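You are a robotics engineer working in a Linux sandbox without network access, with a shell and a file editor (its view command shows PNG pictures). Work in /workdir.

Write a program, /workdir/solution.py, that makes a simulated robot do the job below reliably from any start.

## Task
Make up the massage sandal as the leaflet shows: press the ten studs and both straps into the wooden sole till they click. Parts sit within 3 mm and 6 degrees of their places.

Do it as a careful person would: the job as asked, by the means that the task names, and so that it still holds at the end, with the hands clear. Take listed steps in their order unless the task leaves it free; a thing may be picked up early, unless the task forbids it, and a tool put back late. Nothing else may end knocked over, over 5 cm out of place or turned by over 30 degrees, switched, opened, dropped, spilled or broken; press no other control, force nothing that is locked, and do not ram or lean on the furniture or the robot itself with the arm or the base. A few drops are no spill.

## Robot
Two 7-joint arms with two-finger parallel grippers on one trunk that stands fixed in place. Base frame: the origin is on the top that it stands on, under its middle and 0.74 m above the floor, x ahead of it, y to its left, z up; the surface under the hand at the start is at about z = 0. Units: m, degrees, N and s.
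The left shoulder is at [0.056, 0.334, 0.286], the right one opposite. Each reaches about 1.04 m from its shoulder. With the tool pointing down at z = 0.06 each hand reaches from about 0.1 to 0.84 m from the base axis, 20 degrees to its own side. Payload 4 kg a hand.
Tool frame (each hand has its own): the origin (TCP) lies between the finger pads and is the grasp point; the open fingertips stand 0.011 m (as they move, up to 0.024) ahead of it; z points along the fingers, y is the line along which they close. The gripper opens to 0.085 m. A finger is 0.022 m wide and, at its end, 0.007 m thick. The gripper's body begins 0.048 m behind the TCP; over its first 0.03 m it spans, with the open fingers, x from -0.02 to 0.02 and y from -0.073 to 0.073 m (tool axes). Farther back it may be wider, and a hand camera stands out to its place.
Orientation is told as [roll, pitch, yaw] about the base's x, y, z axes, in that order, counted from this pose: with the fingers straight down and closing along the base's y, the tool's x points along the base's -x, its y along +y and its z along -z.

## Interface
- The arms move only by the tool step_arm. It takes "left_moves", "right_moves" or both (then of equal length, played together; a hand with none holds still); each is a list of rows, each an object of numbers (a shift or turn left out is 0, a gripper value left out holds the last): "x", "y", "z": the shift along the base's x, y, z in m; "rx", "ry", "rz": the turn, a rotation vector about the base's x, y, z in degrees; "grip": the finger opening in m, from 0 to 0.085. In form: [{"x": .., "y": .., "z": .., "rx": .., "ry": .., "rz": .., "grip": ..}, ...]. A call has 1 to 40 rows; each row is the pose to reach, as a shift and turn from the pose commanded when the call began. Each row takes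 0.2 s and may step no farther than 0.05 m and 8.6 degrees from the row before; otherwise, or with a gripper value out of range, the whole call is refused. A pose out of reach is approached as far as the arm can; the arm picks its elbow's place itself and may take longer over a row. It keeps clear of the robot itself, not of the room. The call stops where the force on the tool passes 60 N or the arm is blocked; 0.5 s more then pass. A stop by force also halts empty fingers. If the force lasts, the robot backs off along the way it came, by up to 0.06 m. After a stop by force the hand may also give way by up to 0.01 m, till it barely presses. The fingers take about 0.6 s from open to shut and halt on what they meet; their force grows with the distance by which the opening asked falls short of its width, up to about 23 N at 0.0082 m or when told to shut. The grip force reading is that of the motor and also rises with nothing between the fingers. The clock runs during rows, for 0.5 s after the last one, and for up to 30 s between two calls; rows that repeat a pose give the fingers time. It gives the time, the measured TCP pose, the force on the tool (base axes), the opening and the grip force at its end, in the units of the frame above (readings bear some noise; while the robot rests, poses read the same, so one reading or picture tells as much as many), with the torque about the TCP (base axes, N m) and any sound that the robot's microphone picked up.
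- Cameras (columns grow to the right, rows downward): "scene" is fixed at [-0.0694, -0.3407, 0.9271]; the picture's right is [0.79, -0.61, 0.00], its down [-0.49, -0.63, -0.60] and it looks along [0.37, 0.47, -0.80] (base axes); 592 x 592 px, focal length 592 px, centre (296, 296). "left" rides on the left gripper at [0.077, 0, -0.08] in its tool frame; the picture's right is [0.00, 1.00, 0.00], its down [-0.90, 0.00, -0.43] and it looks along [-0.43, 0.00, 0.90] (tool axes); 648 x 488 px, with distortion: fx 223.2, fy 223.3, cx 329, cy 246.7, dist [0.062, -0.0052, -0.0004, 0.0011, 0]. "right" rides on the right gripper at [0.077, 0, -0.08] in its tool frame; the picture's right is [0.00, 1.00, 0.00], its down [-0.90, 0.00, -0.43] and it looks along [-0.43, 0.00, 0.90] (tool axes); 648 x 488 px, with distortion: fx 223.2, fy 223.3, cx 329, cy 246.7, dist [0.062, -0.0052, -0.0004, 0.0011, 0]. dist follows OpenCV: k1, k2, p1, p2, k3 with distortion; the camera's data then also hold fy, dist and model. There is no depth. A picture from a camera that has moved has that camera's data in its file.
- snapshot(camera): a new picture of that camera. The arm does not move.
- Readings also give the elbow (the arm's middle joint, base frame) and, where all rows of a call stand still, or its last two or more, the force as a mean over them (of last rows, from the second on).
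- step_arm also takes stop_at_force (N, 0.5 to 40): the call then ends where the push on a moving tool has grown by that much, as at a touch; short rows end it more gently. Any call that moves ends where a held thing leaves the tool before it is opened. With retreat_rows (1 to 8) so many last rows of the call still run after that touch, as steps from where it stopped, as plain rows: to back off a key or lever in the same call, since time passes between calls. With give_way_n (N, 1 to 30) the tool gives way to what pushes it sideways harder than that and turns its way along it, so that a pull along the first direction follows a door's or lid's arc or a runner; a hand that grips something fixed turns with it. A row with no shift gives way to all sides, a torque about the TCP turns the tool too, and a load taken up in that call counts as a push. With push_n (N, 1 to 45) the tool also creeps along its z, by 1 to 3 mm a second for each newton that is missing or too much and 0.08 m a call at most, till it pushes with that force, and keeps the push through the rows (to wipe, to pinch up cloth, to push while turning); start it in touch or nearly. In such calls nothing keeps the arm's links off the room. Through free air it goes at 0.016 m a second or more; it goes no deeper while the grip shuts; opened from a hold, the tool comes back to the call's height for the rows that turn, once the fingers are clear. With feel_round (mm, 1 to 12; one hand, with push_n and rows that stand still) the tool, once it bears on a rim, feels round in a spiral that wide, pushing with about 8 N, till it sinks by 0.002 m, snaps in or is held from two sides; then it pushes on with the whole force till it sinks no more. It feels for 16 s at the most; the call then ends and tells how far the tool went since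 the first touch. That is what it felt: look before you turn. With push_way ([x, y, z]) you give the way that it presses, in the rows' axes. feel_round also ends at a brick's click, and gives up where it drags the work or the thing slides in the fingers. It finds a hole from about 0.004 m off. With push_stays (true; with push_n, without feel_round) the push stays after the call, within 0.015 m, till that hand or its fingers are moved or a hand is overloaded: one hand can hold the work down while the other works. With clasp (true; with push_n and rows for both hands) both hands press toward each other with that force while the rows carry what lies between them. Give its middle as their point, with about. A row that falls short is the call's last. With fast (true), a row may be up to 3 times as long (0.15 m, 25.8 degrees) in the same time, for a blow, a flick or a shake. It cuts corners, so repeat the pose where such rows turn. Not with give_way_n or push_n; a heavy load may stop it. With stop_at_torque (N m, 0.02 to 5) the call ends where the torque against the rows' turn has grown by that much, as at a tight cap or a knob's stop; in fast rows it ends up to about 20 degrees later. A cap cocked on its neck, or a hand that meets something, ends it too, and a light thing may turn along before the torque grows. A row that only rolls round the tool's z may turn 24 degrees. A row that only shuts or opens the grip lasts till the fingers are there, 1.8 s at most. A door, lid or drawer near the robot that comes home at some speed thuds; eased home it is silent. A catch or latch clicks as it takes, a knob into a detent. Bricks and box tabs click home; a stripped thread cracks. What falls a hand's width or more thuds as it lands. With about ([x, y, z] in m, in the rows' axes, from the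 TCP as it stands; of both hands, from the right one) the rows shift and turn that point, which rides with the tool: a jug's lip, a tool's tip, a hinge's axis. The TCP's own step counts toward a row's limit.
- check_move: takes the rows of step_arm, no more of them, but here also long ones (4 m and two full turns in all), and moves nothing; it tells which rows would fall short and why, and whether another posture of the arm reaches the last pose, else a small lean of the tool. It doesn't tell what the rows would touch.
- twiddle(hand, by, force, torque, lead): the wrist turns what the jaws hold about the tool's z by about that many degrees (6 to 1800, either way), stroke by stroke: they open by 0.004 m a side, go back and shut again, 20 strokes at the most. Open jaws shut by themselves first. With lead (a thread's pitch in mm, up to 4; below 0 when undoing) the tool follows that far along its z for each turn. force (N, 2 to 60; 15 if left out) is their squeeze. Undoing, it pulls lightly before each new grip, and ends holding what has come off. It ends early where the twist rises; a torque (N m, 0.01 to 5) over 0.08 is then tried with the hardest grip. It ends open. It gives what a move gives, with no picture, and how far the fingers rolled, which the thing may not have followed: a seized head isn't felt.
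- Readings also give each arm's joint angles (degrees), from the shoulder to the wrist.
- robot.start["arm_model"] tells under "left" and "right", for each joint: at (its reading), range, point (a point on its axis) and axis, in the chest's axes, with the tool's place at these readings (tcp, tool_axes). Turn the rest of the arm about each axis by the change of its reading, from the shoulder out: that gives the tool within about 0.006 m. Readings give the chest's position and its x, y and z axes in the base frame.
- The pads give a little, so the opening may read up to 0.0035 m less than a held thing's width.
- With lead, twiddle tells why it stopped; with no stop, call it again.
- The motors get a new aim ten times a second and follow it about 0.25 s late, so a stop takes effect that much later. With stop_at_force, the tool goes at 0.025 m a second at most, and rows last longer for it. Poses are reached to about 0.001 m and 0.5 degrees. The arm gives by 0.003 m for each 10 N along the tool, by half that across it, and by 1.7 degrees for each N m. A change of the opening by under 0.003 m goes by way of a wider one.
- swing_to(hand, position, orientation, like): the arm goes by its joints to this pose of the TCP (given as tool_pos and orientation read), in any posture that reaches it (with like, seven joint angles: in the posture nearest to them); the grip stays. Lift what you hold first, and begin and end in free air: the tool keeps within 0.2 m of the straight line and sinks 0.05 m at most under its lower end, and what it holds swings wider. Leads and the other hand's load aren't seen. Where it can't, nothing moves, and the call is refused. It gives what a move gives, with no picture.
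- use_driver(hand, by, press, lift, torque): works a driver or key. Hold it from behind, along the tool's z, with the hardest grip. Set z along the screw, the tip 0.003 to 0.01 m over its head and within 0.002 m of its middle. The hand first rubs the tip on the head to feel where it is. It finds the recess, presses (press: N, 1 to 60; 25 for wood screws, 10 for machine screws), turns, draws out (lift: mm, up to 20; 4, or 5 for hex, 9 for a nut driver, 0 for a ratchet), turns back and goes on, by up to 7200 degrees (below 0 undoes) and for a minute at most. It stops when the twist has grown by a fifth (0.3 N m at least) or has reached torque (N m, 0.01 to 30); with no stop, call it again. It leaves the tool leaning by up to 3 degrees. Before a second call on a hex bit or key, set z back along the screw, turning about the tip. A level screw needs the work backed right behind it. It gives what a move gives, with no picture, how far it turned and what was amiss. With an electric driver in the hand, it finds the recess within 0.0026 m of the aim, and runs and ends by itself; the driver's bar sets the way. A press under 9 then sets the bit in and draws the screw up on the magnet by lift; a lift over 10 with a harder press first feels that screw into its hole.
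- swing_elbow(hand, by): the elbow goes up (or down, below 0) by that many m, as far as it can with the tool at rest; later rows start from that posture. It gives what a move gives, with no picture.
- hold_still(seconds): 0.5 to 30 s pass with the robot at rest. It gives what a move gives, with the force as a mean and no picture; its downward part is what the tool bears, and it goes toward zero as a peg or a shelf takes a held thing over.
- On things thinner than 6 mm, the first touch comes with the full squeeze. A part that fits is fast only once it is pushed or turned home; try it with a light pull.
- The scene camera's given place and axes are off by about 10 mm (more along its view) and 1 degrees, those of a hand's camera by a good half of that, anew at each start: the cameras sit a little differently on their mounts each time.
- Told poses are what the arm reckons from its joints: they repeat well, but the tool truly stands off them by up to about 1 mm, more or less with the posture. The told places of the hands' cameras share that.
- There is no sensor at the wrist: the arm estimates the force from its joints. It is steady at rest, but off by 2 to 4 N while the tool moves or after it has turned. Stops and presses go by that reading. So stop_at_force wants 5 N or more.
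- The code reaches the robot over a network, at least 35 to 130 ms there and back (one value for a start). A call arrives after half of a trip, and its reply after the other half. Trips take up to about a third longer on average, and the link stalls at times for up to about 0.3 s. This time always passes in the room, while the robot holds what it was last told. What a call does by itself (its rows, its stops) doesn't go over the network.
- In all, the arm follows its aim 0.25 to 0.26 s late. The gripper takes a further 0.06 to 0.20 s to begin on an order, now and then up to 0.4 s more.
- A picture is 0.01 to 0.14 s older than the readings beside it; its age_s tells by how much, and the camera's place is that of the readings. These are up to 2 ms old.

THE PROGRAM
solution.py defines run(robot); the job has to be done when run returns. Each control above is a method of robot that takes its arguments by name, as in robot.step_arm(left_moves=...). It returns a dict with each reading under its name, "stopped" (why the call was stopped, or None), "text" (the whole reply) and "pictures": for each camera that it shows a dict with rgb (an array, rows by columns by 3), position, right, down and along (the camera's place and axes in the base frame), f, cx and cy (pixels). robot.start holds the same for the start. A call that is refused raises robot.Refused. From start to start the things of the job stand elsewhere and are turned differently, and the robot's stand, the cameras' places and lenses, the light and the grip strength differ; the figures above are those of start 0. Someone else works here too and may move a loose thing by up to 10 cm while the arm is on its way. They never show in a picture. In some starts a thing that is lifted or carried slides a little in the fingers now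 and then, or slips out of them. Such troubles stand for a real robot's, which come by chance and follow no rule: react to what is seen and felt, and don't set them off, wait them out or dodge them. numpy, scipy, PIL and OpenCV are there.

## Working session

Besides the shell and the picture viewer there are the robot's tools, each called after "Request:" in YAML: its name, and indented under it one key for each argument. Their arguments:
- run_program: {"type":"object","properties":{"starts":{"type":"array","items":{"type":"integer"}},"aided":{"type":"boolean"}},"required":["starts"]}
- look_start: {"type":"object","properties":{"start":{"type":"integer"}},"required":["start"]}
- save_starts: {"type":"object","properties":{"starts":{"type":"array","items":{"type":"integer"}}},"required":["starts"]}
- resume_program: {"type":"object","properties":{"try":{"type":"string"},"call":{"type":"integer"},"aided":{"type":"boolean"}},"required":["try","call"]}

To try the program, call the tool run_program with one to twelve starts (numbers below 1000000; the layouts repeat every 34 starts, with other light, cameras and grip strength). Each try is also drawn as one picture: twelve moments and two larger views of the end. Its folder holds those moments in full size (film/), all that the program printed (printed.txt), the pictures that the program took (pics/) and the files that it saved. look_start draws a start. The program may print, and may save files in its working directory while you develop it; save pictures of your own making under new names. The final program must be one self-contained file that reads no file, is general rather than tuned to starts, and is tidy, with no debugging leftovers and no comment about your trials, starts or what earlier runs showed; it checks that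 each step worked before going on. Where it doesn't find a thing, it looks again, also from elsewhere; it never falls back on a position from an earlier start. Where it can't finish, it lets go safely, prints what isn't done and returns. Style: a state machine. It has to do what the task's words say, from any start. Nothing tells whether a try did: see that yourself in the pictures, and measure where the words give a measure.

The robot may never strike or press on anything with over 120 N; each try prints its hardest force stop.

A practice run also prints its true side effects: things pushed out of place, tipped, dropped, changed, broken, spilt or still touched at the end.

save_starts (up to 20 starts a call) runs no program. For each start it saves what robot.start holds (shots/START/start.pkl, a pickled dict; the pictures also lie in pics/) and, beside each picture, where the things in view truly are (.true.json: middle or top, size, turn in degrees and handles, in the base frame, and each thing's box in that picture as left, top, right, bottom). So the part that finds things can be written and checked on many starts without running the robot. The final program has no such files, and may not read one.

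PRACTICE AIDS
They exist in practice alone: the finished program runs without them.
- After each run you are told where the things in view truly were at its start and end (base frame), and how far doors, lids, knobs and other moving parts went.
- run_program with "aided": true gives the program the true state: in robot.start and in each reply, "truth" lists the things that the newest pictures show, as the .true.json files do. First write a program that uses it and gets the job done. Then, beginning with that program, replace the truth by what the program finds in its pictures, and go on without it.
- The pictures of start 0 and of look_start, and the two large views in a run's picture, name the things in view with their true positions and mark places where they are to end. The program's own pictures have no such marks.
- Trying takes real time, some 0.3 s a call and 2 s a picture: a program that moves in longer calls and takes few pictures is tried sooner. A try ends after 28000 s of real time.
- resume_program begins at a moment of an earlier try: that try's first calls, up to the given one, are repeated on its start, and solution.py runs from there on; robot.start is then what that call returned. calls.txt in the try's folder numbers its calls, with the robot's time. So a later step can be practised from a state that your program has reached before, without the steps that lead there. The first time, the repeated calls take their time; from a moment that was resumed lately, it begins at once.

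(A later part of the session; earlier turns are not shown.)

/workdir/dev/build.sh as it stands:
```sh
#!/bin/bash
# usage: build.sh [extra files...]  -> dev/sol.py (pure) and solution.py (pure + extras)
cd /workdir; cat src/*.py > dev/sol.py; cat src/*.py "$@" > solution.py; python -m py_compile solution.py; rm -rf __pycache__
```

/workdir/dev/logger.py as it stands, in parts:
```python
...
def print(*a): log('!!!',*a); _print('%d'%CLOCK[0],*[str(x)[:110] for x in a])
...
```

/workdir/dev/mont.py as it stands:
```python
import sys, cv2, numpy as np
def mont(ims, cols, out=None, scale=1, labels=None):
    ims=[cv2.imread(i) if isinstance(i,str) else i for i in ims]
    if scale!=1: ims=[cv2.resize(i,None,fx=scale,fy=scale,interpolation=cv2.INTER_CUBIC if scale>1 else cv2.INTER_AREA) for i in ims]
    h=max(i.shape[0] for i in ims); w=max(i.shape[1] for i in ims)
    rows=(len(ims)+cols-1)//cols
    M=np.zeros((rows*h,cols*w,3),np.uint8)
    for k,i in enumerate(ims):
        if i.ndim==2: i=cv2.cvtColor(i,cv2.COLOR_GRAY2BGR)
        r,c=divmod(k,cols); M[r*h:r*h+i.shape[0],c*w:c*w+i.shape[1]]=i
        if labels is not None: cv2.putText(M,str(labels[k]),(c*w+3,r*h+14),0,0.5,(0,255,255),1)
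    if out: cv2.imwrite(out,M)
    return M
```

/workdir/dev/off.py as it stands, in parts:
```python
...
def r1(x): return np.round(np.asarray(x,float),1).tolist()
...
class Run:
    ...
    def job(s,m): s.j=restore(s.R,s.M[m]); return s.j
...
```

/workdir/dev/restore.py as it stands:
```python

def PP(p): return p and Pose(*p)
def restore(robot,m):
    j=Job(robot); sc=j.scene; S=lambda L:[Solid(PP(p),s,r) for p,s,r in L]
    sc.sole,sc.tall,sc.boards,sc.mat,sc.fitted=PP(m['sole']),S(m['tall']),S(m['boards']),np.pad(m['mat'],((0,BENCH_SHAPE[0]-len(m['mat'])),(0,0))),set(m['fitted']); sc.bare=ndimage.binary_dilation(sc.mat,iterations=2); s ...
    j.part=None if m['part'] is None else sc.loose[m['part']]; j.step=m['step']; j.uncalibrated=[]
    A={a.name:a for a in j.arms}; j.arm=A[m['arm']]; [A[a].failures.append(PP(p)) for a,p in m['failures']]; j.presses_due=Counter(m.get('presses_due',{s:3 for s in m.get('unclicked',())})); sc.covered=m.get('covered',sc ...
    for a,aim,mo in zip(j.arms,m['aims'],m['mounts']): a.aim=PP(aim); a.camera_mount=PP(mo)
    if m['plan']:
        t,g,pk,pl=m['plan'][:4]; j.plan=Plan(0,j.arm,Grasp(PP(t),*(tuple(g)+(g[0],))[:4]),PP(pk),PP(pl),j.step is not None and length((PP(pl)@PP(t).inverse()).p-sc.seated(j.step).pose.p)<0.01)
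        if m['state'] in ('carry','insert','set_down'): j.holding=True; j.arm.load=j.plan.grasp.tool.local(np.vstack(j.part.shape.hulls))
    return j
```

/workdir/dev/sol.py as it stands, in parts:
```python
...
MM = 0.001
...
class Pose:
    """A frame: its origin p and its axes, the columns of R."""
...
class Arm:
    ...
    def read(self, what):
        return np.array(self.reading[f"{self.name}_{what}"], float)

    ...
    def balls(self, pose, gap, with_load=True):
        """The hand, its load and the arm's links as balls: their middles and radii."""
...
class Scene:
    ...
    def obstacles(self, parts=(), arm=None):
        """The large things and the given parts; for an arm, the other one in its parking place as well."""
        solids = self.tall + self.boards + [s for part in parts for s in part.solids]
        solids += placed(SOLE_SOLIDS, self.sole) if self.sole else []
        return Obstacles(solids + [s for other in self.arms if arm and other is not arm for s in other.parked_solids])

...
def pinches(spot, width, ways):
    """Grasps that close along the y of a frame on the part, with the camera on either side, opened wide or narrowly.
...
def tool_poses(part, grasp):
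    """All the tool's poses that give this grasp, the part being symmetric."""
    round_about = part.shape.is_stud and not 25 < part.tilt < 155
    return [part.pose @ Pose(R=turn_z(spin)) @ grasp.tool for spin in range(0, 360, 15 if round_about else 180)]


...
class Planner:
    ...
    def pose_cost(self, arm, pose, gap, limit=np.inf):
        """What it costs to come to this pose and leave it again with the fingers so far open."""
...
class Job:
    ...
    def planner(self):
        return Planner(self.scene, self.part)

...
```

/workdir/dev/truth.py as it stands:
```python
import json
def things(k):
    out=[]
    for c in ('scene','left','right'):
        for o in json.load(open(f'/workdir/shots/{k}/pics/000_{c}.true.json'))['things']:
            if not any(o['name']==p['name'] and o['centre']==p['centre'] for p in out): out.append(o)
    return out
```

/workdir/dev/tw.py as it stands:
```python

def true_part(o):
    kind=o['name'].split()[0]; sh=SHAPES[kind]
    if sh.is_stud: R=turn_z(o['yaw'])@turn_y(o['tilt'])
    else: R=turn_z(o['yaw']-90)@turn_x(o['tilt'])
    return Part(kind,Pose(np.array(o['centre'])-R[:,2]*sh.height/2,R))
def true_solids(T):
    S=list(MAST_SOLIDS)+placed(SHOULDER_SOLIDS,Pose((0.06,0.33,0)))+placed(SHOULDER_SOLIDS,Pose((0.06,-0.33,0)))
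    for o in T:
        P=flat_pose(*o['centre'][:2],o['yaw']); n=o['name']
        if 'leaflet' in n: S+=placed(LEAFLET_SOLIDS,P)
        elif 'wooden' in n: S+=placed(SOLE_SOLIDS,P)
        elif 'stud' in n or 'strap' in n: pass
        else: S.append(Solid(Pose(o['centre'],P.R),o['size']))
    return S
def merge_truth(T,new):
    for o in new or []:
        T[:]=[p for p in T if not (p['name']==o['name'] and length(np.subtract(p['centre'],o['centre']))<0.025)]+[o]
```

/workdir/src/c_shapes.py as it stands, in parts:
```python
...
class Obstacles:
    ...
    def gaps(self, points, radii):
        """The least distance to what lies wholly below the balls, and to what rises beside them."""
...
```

```bash
cd /workdir && cat src/g_plan.py; cat dev/par.sh dev/t_stock.py dev/res.py
```

```text
# ------------------------------------------------------------------------------------ where to look from

CAMERA_ON_TOOL = np.array([77, 0, -80]) * MM
SURVEY_STOPS = {
    "left": [(0.17, 0.64, 290), (0.42, 0.50, 180), (0.20, 0.09, 250), (0.40, 0.24, 180), (0.46, 0.56, 72), (0.28, 0.60, 130)],
    "right": [(0.30, -0.40, 60), (0.42, -0.20, 180), (0.40, 0.02, 180), (0.20, -0.10, -100), (0.21, 0.07, -10),
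              (0.46, -0.20, -25)],
}
SOLE_STOPS = [(30, 0, 0.2), (130, 0, 0.13), (230, 0, 0.13), (80, 25, 0.12)]


def viewpoints(arm, part, obstacles, earlier):
    """Poses from which the hand's camera sees the part close, aslant and not as in the earlier views, the best first."""
    here, options = arm.joints_for(arm.aim), []
    for yaw, aside, height in product(range(0, 360, 30), (-0.9, -0.5, 0, 0.5, 0.9), (0.15, 0.19, 0.25, 0.33)):
        turn = turn_z(yaw) @ FINGERS_DOWN
        sight = turn @ [-0.25, aside, 1]
        pose = Pose(part.middle - sight * height - turn @ CAMERA_ON_TOOL, turn)
        repeats = sum(ramp(angle_between(sight, part.middle - view.camera.p), 65, 0) for view in earlier)
        way = length(arm.joints_for(pose) - here)
        heappush(options, (arm.strain(pose) + 15 * height - 2 * abs(aside) + 4 * repeats + way / 250, len(options), pose, False))
    while options and np.isfinite(options[0][0]):
        cost, number, pose, checked = heappop(options)
        if checked:
            yield pose
            continue
        below, beside = obstacles.gaps(*arm.balls(pose, arm.gap))
        if min(below, beside) > 20 * MM:
            eye, outline = pose.apply(CAMERA_ON_TOOL), part.outline
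            cost += 8 * obstacles.hide(eye, outline + 0.02 * (eye - outline)).mean() + 2 * ramp(beside, 45 * MM, 20 * MM)
            heappush(options, (cost, number, pose, True))


# ------------------------------------------------------------------------------------ how to take and where to put

HOVER = 50 * MM
RELEASE_SLACK, SET_DOWN_SLACK = 8 * MM, 16 * MM
RELEASE_HEIGHT = 1.2 * MM
Grasp = namedtuple("Grasp", "tool width opening cost least_width")  # the tool's pose is in the part's frame
Plan = namedtuple("Plan", "cost arm grasp pick place inserts")


def pinches(spot, width, ways):
    """Grasps that close along the y of a frame on the part, with the camera on either side, opened wide or narrowly.

    A way gives the tool's tilt about that y, how far the spot lies aside of the pads' middle line and behind
    their tips (mm), and a cost."""
    grasps = []
    for tilt, aside, depth, cost in ways:
        tool = spot @ Pose(R=turn_y(tilt) @ FINGERS_DOWN) @ Pose((-aside * MM, 0, depth * MM - tip_reach(width)))
        for roll, (slack, risk) in product((0, 180) if tilt % 180 or aside else (0,), ((13, 0), (6, 2))):
            grasps.append(Grasp(tool @ Pose(R=turn_z(roll)), width, width + slack * MM, cost + risk, width))
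    return grasps


@lru_cache(maxsize=None)
def grasps_of(kind):
    """The grasps of a kind of part by their use: to press it in, to stand it up on the mat, or just to shift it."""
    shape = SHAPES[kind]
    if shape.is_stud:
        ways = {
            "press": [(0, 0, 3.5, 0), (0, 5, 3.5, 1.5), (15, -5, 2.2, 2), (30, -6.5, 1.8, 3), (40, -7, 1.7, 4)],
            "stand": [(35, 7, 3, 1), (28, 7, 3, 1.5), (43, 7, 2.8, 2)],
            "shift": [(90, 0, 3, 1), (90, 6, 3, 2), (90, -6, 3, 2), (70, 5, 3, 2), (110, -5, 3, 2), (50, 7, 3, 3),
                      (130, -7, 3, 3), (135, 7, 3, 1), (150, 7, 3, 1), (180, 0, 3.5, 1)],
        }
        return {use: pinches(Pose((0, 0, 16 * MM)), shape.width, ways[use]) for use in ways}
    crown = Pose((0, 0, shape.height - 2 * MM))
    press = pinches(crown, shape.width, [(tilt, 0, 13, tilt / 12) for tilt in (0, 15, 30, 45)])
    stand, shift = pinches(crown, shape.width, [(55, 0, 13, 4)]), []
    to_edge = flat_pose(0, shape.width / 2, 90)
    for end in (-1, 1):
        foot = Pose((end * shape.span / 2, -9 * MM, 18 * MM)) @ to_edge
        stand += pinches(foot, 8 * MM, [(45, 11, 0, 1)])
        shift += pinches(foot, 8 * MM, [(135, -11, 0, 1), (110, -8, 0, 2), (90, 0, 0, 2), (70, 8, 0, 2)])
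    for number, piece in enumerate(shape.solids[:8]):
        band = piece.pose @ Pose(R=turn_y(90 if number < 4 else -90)) @ to_edge
        shift += pinches(band, 5 * MM, [(90, 0, 11, 1), (70, 3, 9.5, 2), (110, -3, 9.5, 2), (45, 5, 6, 3), (135, -5, 6, 3)])
        if number in (1, 6):
            stand += pinches(band, 5 * MM, [(45, 5.7, 5.3, 3), (33, 6.5, 6.9, 3.5), (57, 4.1, 4.5, 3.5)])
    return {"press": press, "stand": stand, "shift": shift}


def snatches(part):
    """Grasps of a stud at any turn about the vertical. They leave open how it ends up lying, but get it out of a corner."""
    ways = [(0, 0, 4.5, 0), (0, 5, 4.5, 1.5), (0, 9, 4.5, 3), (25, -7, 3, 3), (45, -7, 2.8, 4)]
    for yaw in range(0, 360, 15):
        head = Pose((0, 0, 16 * MM), part.pose.R.T @ turn_z(yaw))
        across = head.local(np.vstack(part.shape.hulls))[:, 1]
        for grasp in pinches(head @ Pose((0, (across.min() + across.max()) / 2, 0)), np.ptp(across) - 2 * MM, ways):
            yield grasp._replace(least_width=7 * MM)


def thumbs_on(kind):
    """In place of grasps: the shut fingertips on top of the part."""
    return pinches(Pose((0, 0, SHAPES[kind].height)), 0, [(0, 0, 0, 0), (15, -4, 0, 3)])[::2]


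def tool_poses(part, grasp):
    """All the tool's poses that give this grasp, the part being symmetric."""
    round_about = part.shape.is_stud and not 25 < part.tilt < 155
    return [part.pose @ Pose(R=turn_z(spin)) @ grasp.tool for spin in range(0, 360, 15 if round_about else 180)]


def lean_of(tool):
    return angle_between(tool.R[:, 2], -UP)


def above(tool):
    """From here the hand comes with a part, and to here it lifts one."""
    return tool.shifted(UP * HOVER)


def behind(tool):
    """From here the empty hand comes, and to here it draws back."""
    return tool @ Pose((0, 0, -HOVER))


class Planner:
    """Chooses arm, grasp and place for a part's next move."""

    def __init__(self, scene, part):
        self.scene, self.part = scene, part
        self.obstacles = {arm: scene.obstacles(scene.parts(but=part), arm) for arm in scene.arms}

    def pose_cost(self, arm, pose, gap, limit=np.inf):
        """What it costs to come to this pose and leave it again with the fingers so far open."""
        def gaps(where):
            return self.obstacles[arm].gaps(*arm.balls(where, gap, with_load=False))

        if lean_of(pose) > 75:
            return np.inf
        crossing = ramp(-arm.side * pose.p[1], 0.27, 0.6)
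        cost = arm.strain(pose) + (lean_of(pose) / 50) ** 2 + 15 * crossing
        if cost >= limit:
            return np.inf
        hovers = above(pose), behind(pose)
        cost += max(map(arm.strain, hovers)) / 2 + length(arm.joints_for(pose) - arm.joints_for(arm.aim)) / 400
        if cost >= limit:
            return np.inf
        below, beside = gaps(pose)
        cost += 4 * ramp(beside, 12 * MM, 0) ** 2
        if cost >= limit or min(below, beside) < MM:
            return np.inf
        below, beside = np.min([gaps(hover) for hover in hovers], axis=0)
        cost += 2 * ramp(beside, 40 * MM, 0)
        return cost if cost < limit and min(below, beside) > 3 * MM else np.inf

    def best_pose(self, arm, poses, gap, limit=np.inf, surcharge=lambda pose: 0):
        cost, best = np.inf, None
        for pose in poses:
            trial = surcharge(pose)
            trial += self.pose_cost(arm, pose, gap, min(cost, limit) - trial)
            if trial < cost:
                cost, best = trial, pose
        return cost, best

    def best_seating(self, arm, grasp, step, limit=np.inf):
        """The best pose of the tool with the part pressed home. The camera should not be turned from the sole."""
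        def blindness(tool):
            return 2 * ramp((tool.p - self.scene.sole.p)[:2] @ tool.R[:2, 0], 0, 0.08)

        return self.best_pose(arm, tool_poses(self.scene.seated(step), grasp), grasp.width + RELEASE_SLACK, limit, blindness)

    @cached_property
    def spot_costs(self):
        """For each cell of the bench, how cramped and how far off it is as a place for the part."""
        floor = at_height(BENCH, 10 * MM)
        from_rim = ndimage.distance_transform_edt(self.scene.mat).ravel() * CELL
        from_tall = Obstacles(self.scene.tall).distance(floor + UP * 0.05)
        from_any = self.scene.obstacles(self.scene.parts(but=self.part)).distance(floor)
        room = np.min([from_any, from_rim - 0.05, from_tall - 0.04], axis=0) - self.part.shape.span / 2
        costs = 3 * ramp(room, 0.08, 0.025) + length(floor - self.part.middle) + length(floor - self.scene.sole.p)
        return np.where(room < 0.025, np.inf, costs)

    def free_spots(self, arm):
        """A few roomy spots on the mat within the arm's reach, each with a cost."""
        costs = self.spot_costs + 9 * ramp(np.abs(length(BENCH - arm.shoulder[:2]) - 0.42), 0.14, 0.38)
        spots = []
        while len(spots) < 10 and np.isfinite(costs.min()):
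            spots.append((costs.min(), BENCH[costs.argmin()]))
            costs[length(BENCH - spots[-1][1]) < 0.07] = np.inf
        return spots

    def onward_cost(self, arm, part, use, limit):
        """What it will cost to take the part up again for this use."""
        return min(grasp.cost + self.best_pose(arm, tool_poses(part, grasp), grasp.opening, limit - grasp.cost)[0]
                   for grasp in grasps_of(part.kind)[use] if grasp.cost <= 2)

    def best_stopover(self, arm, grasp, rest, limit=np.inf):
        """The best pose of the tool to leave the part resting so on the mat, where it can be taken on from."""
        cost, best, gap = np.inf, None, grasp.width + SET_DOWN_SLACK
        part = Part.resting(self.part.kind, np.zeros(2), rest)
        tool = min(tool_poses(part, grasp), key=lean_of)
        fall = max(2 * MM - tool.apply(hand_shape(round(gap / MM))[1])[:, 2].min(), RELEASE_HEIGHT)
        if fall > (2 if part.tilt < 1 else 14) * MM:
            return cost, best
        for (spot_cost, spot), yaw in product(self.free_spots(arm), range(0, 360, 30)):
            there, trial = flat_pose(*spot, yaw, fall), spot_cost + fall / (4 * MM)
            if trial < min(cost, limit):
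                trial += self.pose_cost(arm, there @ tool, gap, min(cost, limit) - trial)
            if trial < min(cost, limit) and 45 < part.tilt < 135:
                trial += self.onward_cost(arm, Part(part.kind, there @ part.pose), "stand", cost - trial)
            if trial < min(cost, limit):
                cost, best = trial, there @ tool
        return cost, best

    @cached_property
    def proppings(self):
        """The strap leaning on the edges of the boards, wherever there is room for it."""
        turn, found = turn_x(-PROPPED_TILT), []
        free = Part.resting(self.part.kind, np.zeros(2), turn)
        from_edge = (self.part.shape.width / 2 - free.pose.local(UP * BOARD_TOP)[1]) / turn[1, 1]
        obstacles = self.scene.obstacles(self.scene.parts(but=self.part))
        for board, quarter, along in product(self.scene.boards, range(4), (0, -30 * MM, 30 * MM)):
            side = Pose(board.pose.p * [1, 1, 0], board.pose.R @ turn_z(90 * quarter))
            foot = Pose((along, -board.half[1 - quarter % 2] - from_edge, 2 * RELEASE_HEIGHT))
            part = Part(free.kind, side @ foot @ free.pose)
            if obstacles.distance(part.outline - side.R[:, 1] * 35 * MM).min() > 32 * MM:
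                found.append(part)
        return found

    def best_propping(self, arm, grasp, limit=np.inf):
        """The best pose of the tool to lean a strap on a board. Held by one side, it seldom stays upright by itself."""
        cost, best = np.inf, None
        for part in self.proppings:
            tool = min(tool_poses(part, grasp), key=lean_of)
            trial = 2 + length(part.middle - self.part.middle) + length(part.middle - self.scene.sole.p)
            trial += self.pose_cost(arm, tool, grasp.width + SET_DOWN_SLACK, min(cost, limit) - trial)
            if trial < min(cost, limit):
                trial += self.onward_cost(arm, part, "press", cost - trial)
            if trial < min(cost, limit):
                cost, best = trial, tool
        return cost, best

    def plan(self, step, arm_in_use):
        """Into the step's seat, if one is given and that can be done well, else onto the mat as nearly upright as can be."""
        grasps, rests, is_stud = grasps_of(self.part.kind), self.part.shape.rests, self.part.shape.is_stud
        now = min(rests, key=lambda rest: abs(rest[2, 2] - self.part.pose.R[2, 2]))
        upright, lying, as_it_is = (partial(self.best_stopover, rest=rest) for rest in (rests[0], rests[-2], now))
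        seated = partial(self.best_seating, step=step)
        stages = [(0, seated, [] if step is None else grasps["press"]), (7, upright, grasps["press"]),
                  (7, self.best_propping, [] if is_stud else grasps["stand"] + grasps["shift"]),
                  (7 if is_stud else 18, upright, grasps["stand"]), (22, lying, grasps["shift"]),
                  (40, as_it_is, grasps["shift"]), (40, as_it_is, snatches(self.part) if is_stud else [])]
        best = Plan(np.inf, *[None] * 5)
        for stage_cost, best_place, choices in stages:
            picks = []
            for grasp, arm in product(choices, self.scene.arms):
                cost = stage_cost + grasp.cost + 0.5 * (arm is not arm_in_use)
                if cost < best.cost:
                    pick_cost, pick = self.best_pose(arm, tool_poses(self.part, grasp), grasp.opening, best.cost - cost)
                    picks.append((cost + pick_cost, arm, grasp, pick))
            for cost, arm, grasp, pick in sorted(picks, key=lambda option: option[0]):
                if cost + (0 if best_place is seated else 2.5) >= best.cost:
                    break
                place_cost, place = best_place(arm, grasp, limit=best.cost - cost)
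                if place:
                    best = Plan(cost + place_cost, arm, grasp, pick, place, best_place is seated)
        return best if best.arm else None

    def plan_press(self, step, arm_in_use):
        """Which hand is to press on the step's part, and how."""
        plans = []
        for thumb, arm in product(thumbs_on(self.part.kind), self.scene.arms):
            cost, place = self.best_seating(arm, thumb, step)
            if place:
                plans.append(Plan(cost + thumb.cost + 0.5 * (arm is not arm_in_use), arm, thumb, None, place, True))
        return min(plans, key=lambda plan: plan.cost, default=None)
#!/bin/bash
export OMP_NUM_THREADS=1 OPENBLAS_NUM_THREADS=1; f=$1; shift; python $f 0 "$@" > /tmp/o0 2>&1 & python $f 1 "$@" >/tmp/o1 2>&1; wait; cat /tmp/o0 /tmp/o1
exec(open('/workdir/dev/off.py').read())
for d in sorted(glob.glob('runs/%s_*'%sys.argv[2]))[int(sys.argv[1])::2]:
    R=Run(d[5:]); n=0
    for i,m in enumerate(R.M):
        if m['state']=='take_stock' and n<3 and i+1<len(R.M):
            n+=1; j=R.job(i); j.views=[R.view(k,j) for k in m['views']]; sc=j.scene; S=[]
            c=sc.candidates
            def cc(v):
                for x in c(v): S.append(x); yield x
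            sc.candidates=cc; j.take_stock(); old=R.job(i+1).scene
            new=[p for p in sc.loose if not any(p.kind==q.kind and length(p.middle-q.middle)<0.006 for q in old.loose)]
            gone=[p for p in old.loose if not any(p.kind==q.kind and length(p.middle-q.middle)<0.006 for q in sc.loose)]
            sco=lambda p:([round(s,2) for s,q in S if q is p]+[None])[0]
            print(d[5:],i,'min',min([(round(s,2),p.kind) for s,p in S if p in sc.loose],default=None),'rej',[(round(s,2),p.kind) for s,p in S if p not in sc.loose and sc.step_of(p) is None],'NEW' if new else '',[(p.kind,r1(p.middle*100),sco(p)) for p in new] or '','GONE' if gone else '',[(p.kind,r1(p.middle*100)) for p in gone] or '',flush=True)
# usage: res.py rundir moment [extra.py] [simseconds]
import sys,pickle,base64,zlib,os
P,M=pickle.load(open('/workdir/runs/'+sys.argv[1]+'/log.pkl','rb')); m=M[int(sys.argv[2])]
st={k:v for k,v in P[0]['read'].items() if k!='truth'}
s='\nimport base64,zlib\nST0,MOM=pickle.loads(zlib.decompress(base64.b64decode(%r)))\n'%base64.b64encode(zlib.compress(pickle.dumps((st,m))))
s+='''
def go_on(j): j.run(State[MOM['state'].upper()])
def main(robot):
    robot.start={**ST0,**robot.start}; PICS[0]['read']={k:x for k,x in robot.start.items() if k!='pictures'}; robot.n=MOM['call']; CLOCK[0]=robot.start.get('clock',0); LIMIT[0]=CLOCK[0]+%s
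    go_on(restore(robot,MOM))
'''%([a for a in sys.argv[3:] if a.isdigit()]+['300'])[0]
open('/tmp/res_part.py','w').write(s)
os.system('/workdir/dev/build.sh dev/logger.py dev/restore.py /tmp/res_part.py '+' '.join(a for a in sys.argv[3:] if not a.isdigit())); print(m['state'],'call',m['call'])
```

```bash
cd /workdir && sed -i "s/print(d\[5:\],i,'min'/print(d[5:],i,'L',len(sc.leaflet),len(sc.boards),'min'/; s/sc.candidates=cc; j.take_stock()/sc.candidates=cc; sc.leaflet=[]; j.take_stock()/" dev/t_stock.py && time dev/par.sh dev/t_stock.py 027 | cut -c1-220; python dev/res.py 027_start119 86 /tmp/x1.py 750
```

```text
027_start114 3 L 3 2 min (np.float64(0.79), 'blue') rej []    
027_start116 3 L 3 2 min (np.float64(0.75), 'blue') rej []    
027_start116 19 L 3 2 min (np.float64(0.77), 'blue') rej []    
027_start118 3 L 3 2 min (np.float64(0.69), 'yellow') rej []    
027_start118 52 L 3 2 min (np.float64(0.59), 'blue') rej [(np.float64(0.43), 'black')]    
027_start120 3 L 3 2 min (np.float64(0.79), 'blue') rej []    
027_start120 51 L 3 2 min (np.float64(0.77), 'yellow') rej []    
027_start120 119 L 3 2 min (np.float64(0.79), 'brown') rej []    
027_start122 3 L 3 2 min (np.float64(0.8), 'yellow') rej [(np.float64(0.37), 'red')]    
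027_start124 3 L 3 2 min (np.float64(0.76), 'blue') rej []    
027_start115 3 L 3 2 min (np.float64(0.82), 'blue') rej []    
027_start115 114 L 3 2 min (np.float64(0.82), 'brown') rej [(np.float64(0.36), 'black')]    
027_start115 141 L 3 2 min (np.float64(0.87), 'brown') rej []    
027_start117 3 L 3 2 min (np.float64(0.76), 'yellow') rej []    
027_start117 71 L 3 2 min (np.float64(0.69), 'blue') rej []    
027_start119 3 L 3 2 min (np.float64(0.75), 'black') rej []    
027_start121 3 L 3 2 min (np.float64(0.7), 'yellow') rej []    
027_start123 3 L 3 2 min (np.float64(0.81), 'yellow') rej []    
027_start123 13 L 3 2 min (np.float64(0.77), 'yellow') rej []    
027_start123 22 L 3 2 min (np.float64(0.8), 'yellow') rej []    
027_start125 3 L 3 2 min (np.float64(0.7), 'yellow') rej []    
027_start125 98 L 3 2 min (np.float64(0.9), 'brown') rej []    
make_plan call 239
real	3m9.401s
user	5m56.654s
sys	0m0.510s
```

Request:
resume_program:
  try: "027_start119"
  call: 239
  aided: true

```text
start 119: the program ran to its end; ended at 1285 s after 388 calls; force stops 0; side effects: none; picture: runs/032_start119/film.png
truly, at the start (base frame, m): wooden sole middle [0.318, 0.18, 0.014], turned -90.0 degrees; red massage stud middle [0.129, 0.128, 0.012], turned -19.0 degrees; blue massage stud middle [0.479, 0.408, 0.012], turned -77.0 degrees; blue massage stud middle [0.233, 0.244, 0.012], turned 103.0 degrees; yellow massage stud middle [0.222, 0.378, 0.014], turned 32.0 degrees; yellow massage stud middle [0.399, 0.159, 0.014], turned -75.0 degrees; red massage stud middle [0.337, 0.607, 0.012], turned 87.0 degrees; red massage stud middle [0.222, 0.497, 0.012], turned -99.0 degrees; blue massage stud middle [0.423, -0.084, 0.02], turned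 63.0 degrees; yellow massage stud middle [0.397, 0.215, 0.014], turned 158.0 degrees; blue massage stud middle [0.439, 0.173, 0.012], turned -7.0 degrees; brown instep strap middle [0.435, 0.29, 0.035], turned -24.0 degrees; black toe strap middle [0.336, -0.224, 0.013], turned 108.0 degrees; sandal parts board middle [0.323, 0.455, 0.009], turned -90.0 degrees; sandal parts board middle [0.323, -0.095, 0.009], turned -102.0 degrees; sandal leaflet middle [0.601, 0.14, 0.133], turned -91.0 degrees
truly, at the end (base frame, m): wooden sole middle [0.317, 0.181, 0.014], turned -90.0 degrees; red massage stud middle [0.316, 0.287, 0.03], turned 5.0 degrees; blue massage stud middle [0.303, 0.079, 0.03], turned 27.0 degrees; blue massage stud middle [0.333, 0.253, 0.03], turned -31.0 degrees; yellow massage stud middle [0.312, 0.221, 0.032], turned -53.0 degrees; yellow massage stud middle [0.337, 0.074, 0.032], turned -121.0 degrees; red massage stud middle [0.337, 0.143, 0.03], turned 76.0 degrees; red massage stud middle [0.295, 0.143, 0.03], turned -117.0 degrees; blue massage stud middle [0.299, 0.253, 0.03], turned 109.0 degrees; yellow massage stud middle [0.312, 0.181, 0.032], turned 179.0 degrees; blue massage stud middle [0.318, 0.112, 0.03], turned 104.0 degrees; brown instep strap middle [0.435, 0.29, 0.035], turned -24.0 degrees; black toe strap middle [0.357, 0.574, 0.02], turned 84.0 degrees; sandal parts board middle [0.323, 0.455, 0.009], turned -90.0 degrees; cream tray middle [0.183, 0.935, 0.018], turned -90.0 degrees

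w5 a86 dn [36.1, 57.9]: held y1 t19 | open y2 t42 | seen t43 TRUE d [-0.3, -0.0, 0.3] 90.0 42 | 
w8 a45 dn [31.2, 58.8]: held y0 t14 | open y2 t42 | 606 SET_DOWN: the black part did not stay leaning on the board
seen t42 TRUE d [0.7, -0.0, 0.0] 90.0 42 | 
w8 a45 dn [39.8, 58.7]: held y1 t16 | open y2 t42 | 730 SET_DOWN: the black part did not stay leaning on the board
seen t43 TRUE d [0.6, -0.1, 0.1] 90.0 42 | 
w8 a45 up [39.7, 58.8]: held y-0 t16 | open y1 t42 | seen t41 TRUE d [0.3, 0.0, 0.1] 90.0 42 | 
w8 a45 up [39.7, 58.8]: held y0 t16 | open y1 t42 | seen t41 TRUE d [0.0, 0.0, 0.0] 90.0 42 | 
w8 a45 up [39.7, 58.8]: held y1 t17 | open y1 t42 | seen t41 TRUE d [0.4, 0.2, 0.1] 90.0 42 | 
w8 a45 up [39.7, 58.8]: held y0 t17 | open y1 t42 | seen t41 TRUE d [-0.6, -0.1, 0.2] 90.0 42 | 
w8 a45 up [39.7, 58.8]: held y1 t17 | open y1 t42 | seen t41 TRUE d [0.3, -0.1, -0.0] 90.0 42 | 
w8 a45 up [39.7, 58.8]: held y-0 t17 | open y1 t42 | seen t41 TRUE d [0.4, -0.0, 0.1] 90.0 42 | 
w8 a45 up [39.7, 58.8]: held y-0 t17 | open y1 t42 | seen t41 TRUE d [0.4, 0.2, -0.1] 90.0 42 | 
w8 a45 up [39.7, 58.8]: held y-0 t17 | open y1 t42 | seen t40 TRUE d [-0.4, 0.1, 0.0] 90.0 42 | 
w8 a45 up [39.7, 58.8]: held y0 t17 | open y1 t42 | seen t41 TRUE d [0.1, 0.1, 0.2] 90.0 42 | 
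w8 a45 up [39.7, 58.8]: held y1 t17 | open y1 t42 | seen t41 TRUE d [0.0, -0.1, 0.1] 90.0 42 | 
w8 a45 up [39.7, 58.8]: held y1 t17 | open y1 t42 | seen t41 TRUE d [0.1, -0.1, 0.1] 90.0 42 | 1169 PICK: the black part is not in the fingers as it should be
seen t52 TRUE d [0.8, -0.1, -0.3] 89.0 52 | 1280 PICK: the hand did not come away freely: stopped in row 5 (left hand): the held thing left the tool; the comma
DEV CUTOFF
1285 Not done: these parts are not pressed in: black, brown.
rss 208 MB cpu 115
```

```bash
cd /workdir && cat dev/t_stand.py; python dev/t_stand.py '02[4-7]*' | cut -c1-200
```

```text
import glob,re,sys
for d in sorted(glob.glob('runs/%s_*'%sys.argv[1])):
    st='';cur=None;part=None;ev=[]
    for l in open(d+'/log.txt'):
        l=re.sub(' +',' ',l).strip()
        if ' == ' in l: st=l.split()[2]; mm=l.split()[3]
        m=re.search(r' part (\w+) (\[.*?\]) tilt (\d+) az (\S+) yaw (\S+)',l)
        if m and st=='inspect':
            if cur: print(d[5:],cur,ev,'->',m.group(2),'t',m.group(3),'az',m.group(4)); cur=None
            part=m.group(1,3)
        m=re.search(r' plan (\w)\w+ c\S+ (w\d+)/\d+ (a\d+) lean (\S+) (\[.*\])',l)
        if m and part[0] in('black','brown') and int(m.group(3)[1:])<65: cur=(mm,part[0],part[1])+m.groups(); ev=[]
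        if cur and '!!!' in l: ev.append('TROUBLE')
        if cur and st in('pick',) and '#' in l: g=re.search(r'gap (\S+)',l); ev=[g.group(1)] if g else ev
024_start58 ('m104', 'black', '90', 'l', 'w8', 'a45', '45>45', '[484.6, 571.4, 28.3]') ['8.7'] -> [550.7, 543.9, 13.0] t 90 az -60
024_start58 ('m110', 'black', '90', 'l', 'w5', 'a64', '33>64', '[481.8, 584.0, 43.0]') ['4.7'] -> [540.2, 623.9, 13.0] t 90 az 60
024_start58 ('m116', 'black', '90', 'l', 'w5', 'a64', '33>64', '[481.4, 585.3, 43.0]') ['4.7'] -> [523.1, 599.1, 27.5] t 0 az 0
024_start61 ('m102', 'brown', '90', 'l', 'w5', 'a60', '33>60', '[499.2, 547.4, 52.3]') ['4.8'] -> [543.4, 554.1, 35.2] t 0 az 0
026_start102 ('m86', 'black', '90', 'r', 'w5', 'a56', '45>56', '[166.7, 125.8, 44.6]') ['4.9'] -> [197.8, 155.4, 27.5] t 0 az 0
026_start104 ('m109', 'brown', '90', 'l', 'w8', 'a45', '45>45', '[476.0, 591.1, 28.3]') ['9.3'] -> [523.3, 581.5, 35.2] t 0 az 0
026_start106 ('m86', 'black', '0', 'l', 'w8', 'a45', '45>45', '[570.7, 542.2, 28.3]') ['9.2'] -> [547.2, 496.0, 27.5] t 0 az 0
026_start106 ('m100', 'brown', '0', 'l', 'w5', 'a50', '50>50', '[436.3, 502.3, 54.1]') ['4.4'] -> [476.5, 517.5, 35.2] t 0 az 0
026_start112 ('m86', 'black', '0', 'l', 'w8', 'a45', '45>45', '[530.8, 456.6, 28.3]') ['8.9'] -> [487.9, 427.1, 27.5] t 0 az 0
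027_start115 ('m94', 'brown', '0', 'r', 'w8', 'a45', '45>45', '[562.4, -8.9, 28.3]') ['8.8'] -> [572.3, -75.7, 18.0] t 90 az -62
027_start115 ('m100', 'brown', '90', 'r', 'w5', 'a60', '33>60', '[556.6, -19.2, 52.3]') ['4.4'] -> [568.3, -96.8, 18.0] t 90 az -61
027_start115 ('m117', 'brown', '90', 'r', 'w8', 'a45', '45>45', '[566.4, -52.9, 28.3]') ['8.8'] -> [575.4, -140.8, 18.0] t 90 az -60
027_start115 ('m129', 'brown', '90', 'r', 'w8', 'a45', '45>45', '[566.4, -52.9, 28.3]') ['9.2'] -> [570.1, -132.7, 18.0] t 90 az -60
027_start115 ('m144', 'brown', '90', 'l', 'w5', 'a60', '33>60', '[457.6, 120.5, 52.3]') ['4.4'] -> [471.6, 73.6, 18.0] t 90 az -103
027_start115 ('m150', 'brown', '90', 'l', 'w8', 'a45', '45>45', '[570.4, 112.9, 28.3]') ['8.8', 'TROUBLE'] -> [530.4, 48.9, 33.7] t 158 az -118
027_start115 ('m165', 'brown', '90', 'l', 'w8', 'a45', '45>45', '[534.4, 643.1, 28.3]') ['8.8'] -> [502.8, 637.7, 18.0] t 90 az 121
027_start115 ('m171', 'brown', '90', 'l', 'w8', 'a45', '45>45', '[522.4, 663.1, 28.3]') ['8.8'] -> [484.6, 673.3, 18.4] t 91 az 118
027_start115 ('m177', 'brown', '91', 'l', 'w8', 'a45', '46>45', '[460.9, 601.6, 28.3]') ['8.8'] -> [536.0, 599.2, 18.0] t 90 az -31
027_start115 ('m189', 'brown', '90', 'l', 'w8', 'a45', '45>45', '[472.0, 607.1, 28.3]') ['9.2'] -> [485.8, 639.6, 18.0] t 90 az 120
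027_start115 ('m195', 'brown', '90', 'l', 'w8', 'a45', '45>45', '[522.4, 659.1, 28.3]') ['8.8'] -> [507.5, 612.2, 35.2] t 0 az 0
027_start118 ('m115', 'brown', '90', 'l', 'w8', 'a45', '45>45', '[538.4, 627.1, 28.3]') ['8.8'] -> [550.4, 535.0, 18.0] t 90 az -60
027_start118 ('m127', 'brown', '90', 'l', 'w8', 'a45', '45>45', '[496.0, 587.1, 28.3]') ['9.2'] -> [543.4, 576.1, 35.2] t 0 az 0
027_start119 ('m92', 'black', '90', 'l', 'w8', 'a45', '45>45', '[476.6, 595.4, 28.3]') ['8.9'] -> [526.9, 591.4, 27.5] t 0 az 0
027_start120 ('m100', 'black', '0', 'r', 'w5', 'a48', '48>48', '[153.3, 125.8, 45.8]') ['5.3'] -> [168.0, 162.2, 27.5] t 0 az 0
027_start120 ('m122', 'brown', '90', 'l', 'w8', 'a45', '45>45', '[546.4, 575.1, 28.3]') ['8.8'] -> [531.5, 529.6, 35.2] t 0 az 0
027_start120 ('m145', 'brown', '90', 'l', 'w8', 'a45', '45>45', '[546.4, 575.1, 28.3]') ['9.2'] -> [554.2, 489.3, 18.0] t 90 az -60
027_start120 ('m151', 'brown', '90', 'l', 'w5', 'a60', '33>60', '[536.6, 504.8, 52.3]') ['4.7'] -> [550.1, 460.6, 18.0] t 90 az -43
027_start120 ('m163', 'brown', '90', 'l', 'w8', 'a45', '45>45', '[534.4, 639.1, 28.3]') ['8.8'] -> [538.9, 560.4, 18.0] t 90 az -60
027_start120 ('m169', 'brown', '90', 'l', 'w5', 'a60', '33>60', '[558.4, 508.5, 52.3]') ['4.7'] -> [545.4, 471.2, 18.0] t 90 az -73
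027_start120 ('m175', 'brown', '90', 'l', 'w5', 'a60', '33>60', '[558.4, 492.5, 52.3]') ['4.7'] -> [529.5, 456.7, 35.3] t 0 az 0
027_start120 ('m189', 'brown', '90', 'l', 'w8', 'a45', '45>45', '[542.4, 603.1, 28.3]') ['8.8'] -> [511.6, 603.3, 18.0] t 90 az 117
027_start120 ('m195', 'brown', '90', 'l', 'w8', 'a45', '45>45', '[546.4, 575.1, 28.3]') ['TROUBLE'] -> [511.4, 602.5, 18.0] t 90 az 117
027_start120 ('m202', 'brown', '90', 'l', 'w8', 'a45', '45>45', '[468.0, 611.1, 28.3]') ['8.8', 'TROUBLE'] -> [623.3, 627.8, 33.8] t 157 az 114
027_start120 ('m217', 'brown', '90', 'l', 'w8', 'a45', '45>45', '[546.4, 603.1, 28.3]') ['8.8'] -> [511.9, 603.7, 18.0] t 90 az 120
027_start120 ('m223', 'brown', '90', 'l', 'w8', 'a45', '45>45', '[468.0, 611.1, 28.3]') ['8.8'] -> [479.7, 646.6, 18.2] t 91 az 120
027_start120 ('m229', 'brown', '91', 'l', 'w8', 'a45', '46>45', '[484.0, 551.1, 28.3]') ['8.8'] -> [531.6, 540.1, 35.2] t 0 az 0
```

View /workdir/runs/032_start119/film.png

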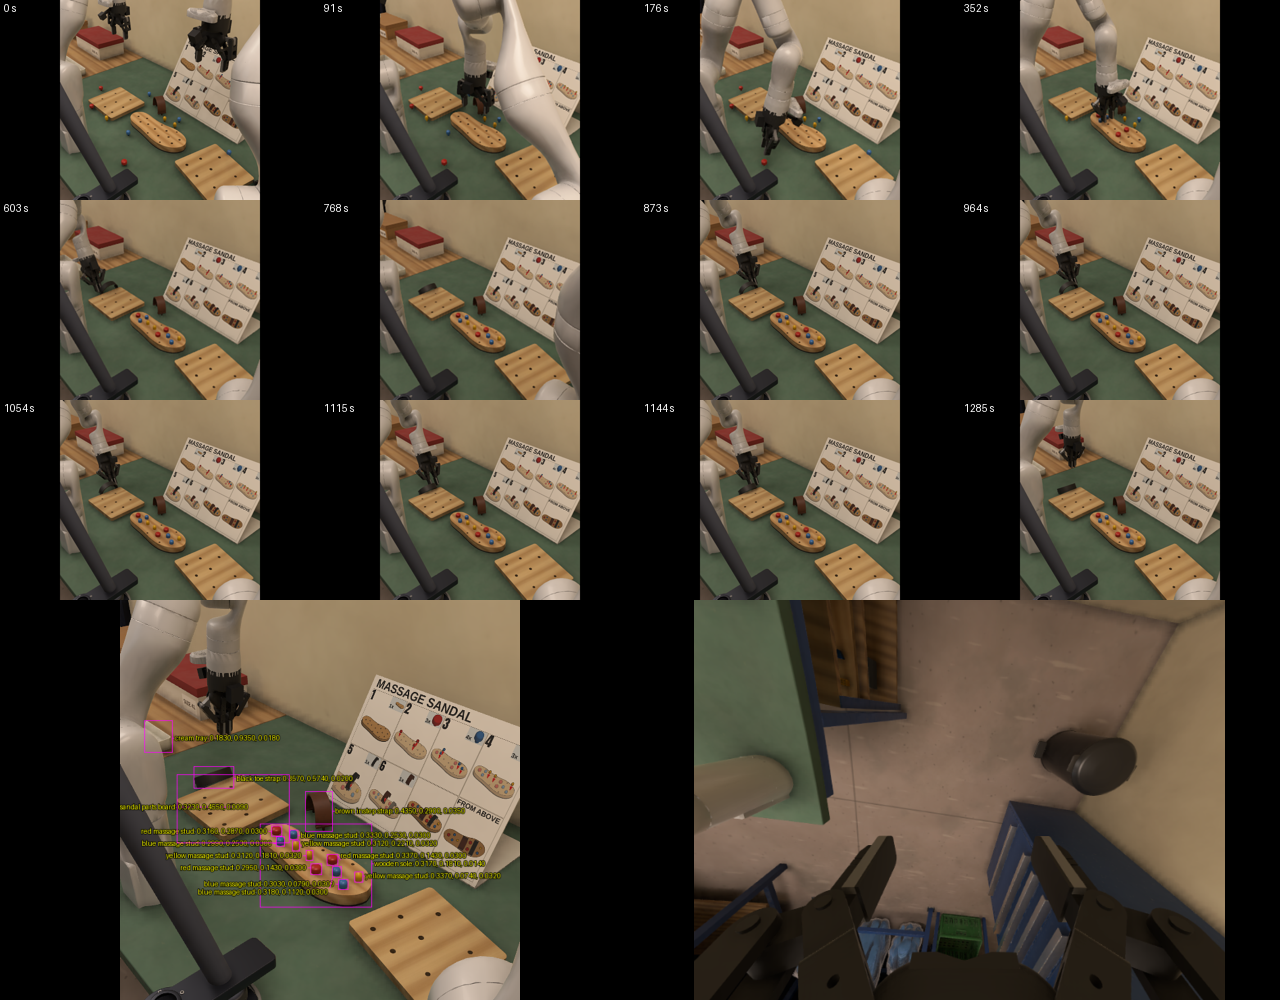

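```bash
cd /workdir && cat dev/off.py | head -40; cat > /tmp/t1.py <<'E'
exec(open('/workdir/dev/off.py').read())
R=Run('032_start119')
ms=[i for i,m in enumerate(R.M) if m['state']=='make_plan']
for i in ms[1:5]:
    j=R.job(i); p=j.part; pl=j.planner(); sh=p.shape
    print(i,p.kind,round(p.tilt),r1(p.middle*1000),round(p.floor*1000,1))
    for depth in (13,9,7,6,5):
        out=[]
        for g in pinches(Pose((0,0,sh.height-2*MM)),sh.width,[(0,0,depth,0)]):
            a=j.arms[0]
            for t in tool_poses(p,g):
                out.append((round(g.opening*1000),r1(pl.obstacles[a].gaps(*a.balls(t,g.opening,False))*1000),round(pl.pose_cost(a,t,g.opening),1)))
        print('  ',depth,out)
E
python /tmp/t1.py
```

```text
import sys,glob,pickle,time,os
sys.path.insert(0,'/workdir/dev')
exec(compile(''.join(open(f).read() for f in sorted(glob.glob('/workdir/src/*.py'))),'/workdir/dev/sol.py','exec'))
open('/workdir/dev/sol.py','w').write(''.join(open(f).read() for f in sorted(glob.glob('/workdir/src/*.py'))))
exec(open('/workdir/dev/tw.py').read())
from mont import mont
from truth import things
np.set_printoptions(precision=2,suppress=True,linewidth=170)
def r1(x): return np.round(np.asarray(x,float),1).tolist()
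DATA=sorted(glob.glob('/workdir/runs/00[89]_*'),key=lambda d:int(d.split('start')[1]))
def load(d,want=lambda i,e:True):
    L=pickle.load(open(d+'/log.pkl','rb'))
    class R: start=L[0]['read']
    arms={n:Arm(R,n) for n in ('left','right')}; V=[]; T=[]; merge_truth(T,R.start.get('truth'))
    for i,e in enumerate(L):
        if 'pic' not in e or 'read' not in e: continue
        a=arms[e['cam']]; a.reading=e['read']; a.camera_mount=Pose(*e['mount']); merge_truth(T,e['truth'])
        if want(i,e):
            v=View(e['pic'],a); v.tag=e['tag']; v.truth=e['truth']; v.index=i; v.tool=a.pose; v.call=e['call']; V.append(v)
    for a in arms.values(): a.aim=a.parking
    return arms,V,T
PAL=dict(red=(0,0,255),blue=(255,80,0),yellow=(0,255,255),black=(255,0,255),brown=(0,110,255),mat=(0,70,0),wood=(90,120,120),white=(200,200,200))
def labels(v): return np.clip(sum(v.share(k)[...,None]*np.array(c,np.float32) for k,c in PAL.items()),0,255).astype(np.uint8)
def crop(im,uv,r,s):
    return cv2.warpAffine(im,np.array([[s,0,(r-uv[0])*s],[0,s,(r-uv[1])*s]],float),(int(2*r*s),int(2*r*s)),flags=cv2.INTER_LINEAR)
def draw(im,v,part,uv,r,s,col=(255,255,255)):
    m=np.zeros(im.shape[:2],np.uint8)
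    for h in part.shape.hulls: cv2.fillConvexPoly(m,cv2.convexHull(np.round((v.project(part.pose.apply(h))-uv+r)*s).astype(np.int32)),1)
    cv2.drawContours(im,cv2.findContours(m,cv2.RETR_LIST,cv2.CHAIN_APPROX_NONE)[0],-1,col,1); return im
def tparts(T): return [true_part(o) for o in T if 'stud' in o['name'] or 'strap' in o['name']]
def target(v,T):
    _,k,x,y=v.tag.split(); return min([p for p in tparts(T) if p.kind==k],key=lambda p:length(p.middle[:2]-[float(x),float(y)]))
def bgr(v): return v.rgb[...,::-1].copy()
def recal(arms,V):
    out={}
    for a in arms.values():
        a.camera_mount=Pose(); S=[sight_sole(v) for v in V if v.arm is a and v.tag=='cal']
        if None in S: print('missed sighting')
        S=[s for s in S if s]
        if S: out[a.name]=calibrate_camera(a,S)
6 black 43 [357.3, 564.0, 21.7] -0.1
   13 [(39, [13.1, -4.9], inf), (39, [13.1, -4.9], inf), (32, [15.0, -3.0], inf), (32, [15.0, -3.0], inf)]
   9 [(39, [16.0, -2.0], inf), (39, [16.0, -2.0], inf), (32, [18.0, -0.0], inf), (32, [18.0, -0.0], inf)]
   7 [(39, [17.4, -0.6], inf), (39, [17.4, -0.6], inf), (32, [1.4, 107.5], np.float64(1.1)), (32, [1.4, 107.5], np.float64(1.2))]
   6 [(39, [0.2, 106.5], inf), (39, [0.2, 106.5], inf), (32, [2.2, 107.1], np.float64(1.1)), (32, [2.2, 107.1], np.float64(1.1))]
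   5 [(39, [0.9, 106.2], inf), (39, [0.9, 106.2], inf), (32, [2.9, 106.7], np.float64(1.1)), (32, [2.9, 106.7], np.float64(1.1))]
16 black 42 [354.3, 564.0, 22.0] -0.1
   13 [(39, [13.9, -4.1], inf), (39, [13.9, -4.1], inf), (32, [15.8, -2.2], inf), (32, [15.8, -2.2], inf)]
   9 [(39, [16.8, -1.2], inf), (39, [16.8, -1.2], inf), (32, [0.8, 111.4], inf), (32, [0.8, 111.4], inf)]
   7 [(39, [0.3, 110.1], inf), (39, [0.3, 110.1], inf), (32, [2.2, 110.7], np.float64(1.1)), (32, [2.2, 110.7], np.float64(1.1))]
   6 [(39, [1.1, 109.8], np.float64(1.1)), (39, [1.1, 109.8], np.float64(1.1)), (32, [3.0, 110.3], np.float64(1.1)), (32, [3.0, 110.3], np.float64(1.1))]
   5 [(39, [1.8, 109.4], np.float64(1.1)), (39, [1.8, 109.4], np.float64(1.1)), (32, [3.7, 110.0], np.float64(1.1)), (32, [3.7, 110.0], np.float64(1.1))]
25 black 43 [354.4, 564.1, 21.9] -0.3
   13 [(39, [13.5, -4.5], inf), (39, [13.5, -4.5], inf), (32, [15.4, -2.6], inf), (32, [15.4, -2.6], inf)]
   9 [(39, [16.4, -1.6], inf), (39, [16.4, -1.6], inf), (32, [0.4, 110.0], inf), (32, [0.4, 110.0], inf)]
   7 [(39, [17.9, -0.1], inf), (39, [17.9, -0.1], inf), (32, [1.9, 109.2], np.float64(1.1)), (32, [1.9, 109.2], np.float64(1.1))]
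   6 [(39, [0.6, 108.3], inf), (39, [0.6, 108.3], inf), (32, [2.6, 108.9], np.float64(1.1)), (32, [2.6, 108.9], np.float64(1.1))]
   5 [(39, [1.4, 107.9], np.float64(1.1)), (39, [1.4, 107.9], np.float64(1.1)), (32, [3.3, 108.5], np.float64(1.1)), (32, [3.3, 108.5], np.float64(1.1))]
31 black 41 [352.7, 564.0, 21.9] -0.7
   13 [(39, [14.3, -3.7], inf), (39, [14.3, -3.7], inf), (32, [16.2, -1.8], inf), (32, [16.2, -1.8], inf)]
   9 [(39, [17.3, -0.7], inf), (39, [17.3, -0.7], inf), (32, [1.2, 113.1], np.float64(1.0)), (32, [1.2, 113.1], np.float64(1.3))]
   7 [(39, [0.8, 111.9], inf), (39, [0.8, 111.9], inf), (32, [2.7, 112.4], np.float64(1.0)), (32, [2.7, 112.4], np.float64(1.3))]
   6 [(39, [1.6, 111.5], np.float64(1.0)), (39, [1.6, 111.5], np.float64(1.3)), (32, [3.5, 112.1], np.float64(1.0)), (32, [3.5, 112.1], np.float64(1.3))]
   5 [(39, [2.3, 111.1], np.float64(1.0)), (39, [2.3, 111.1], np.float64(1.3)), (32, [4.2, 111.7], np.float64(1.0)), (32, [4.2, 111.7], np.float64(1.3))]
```

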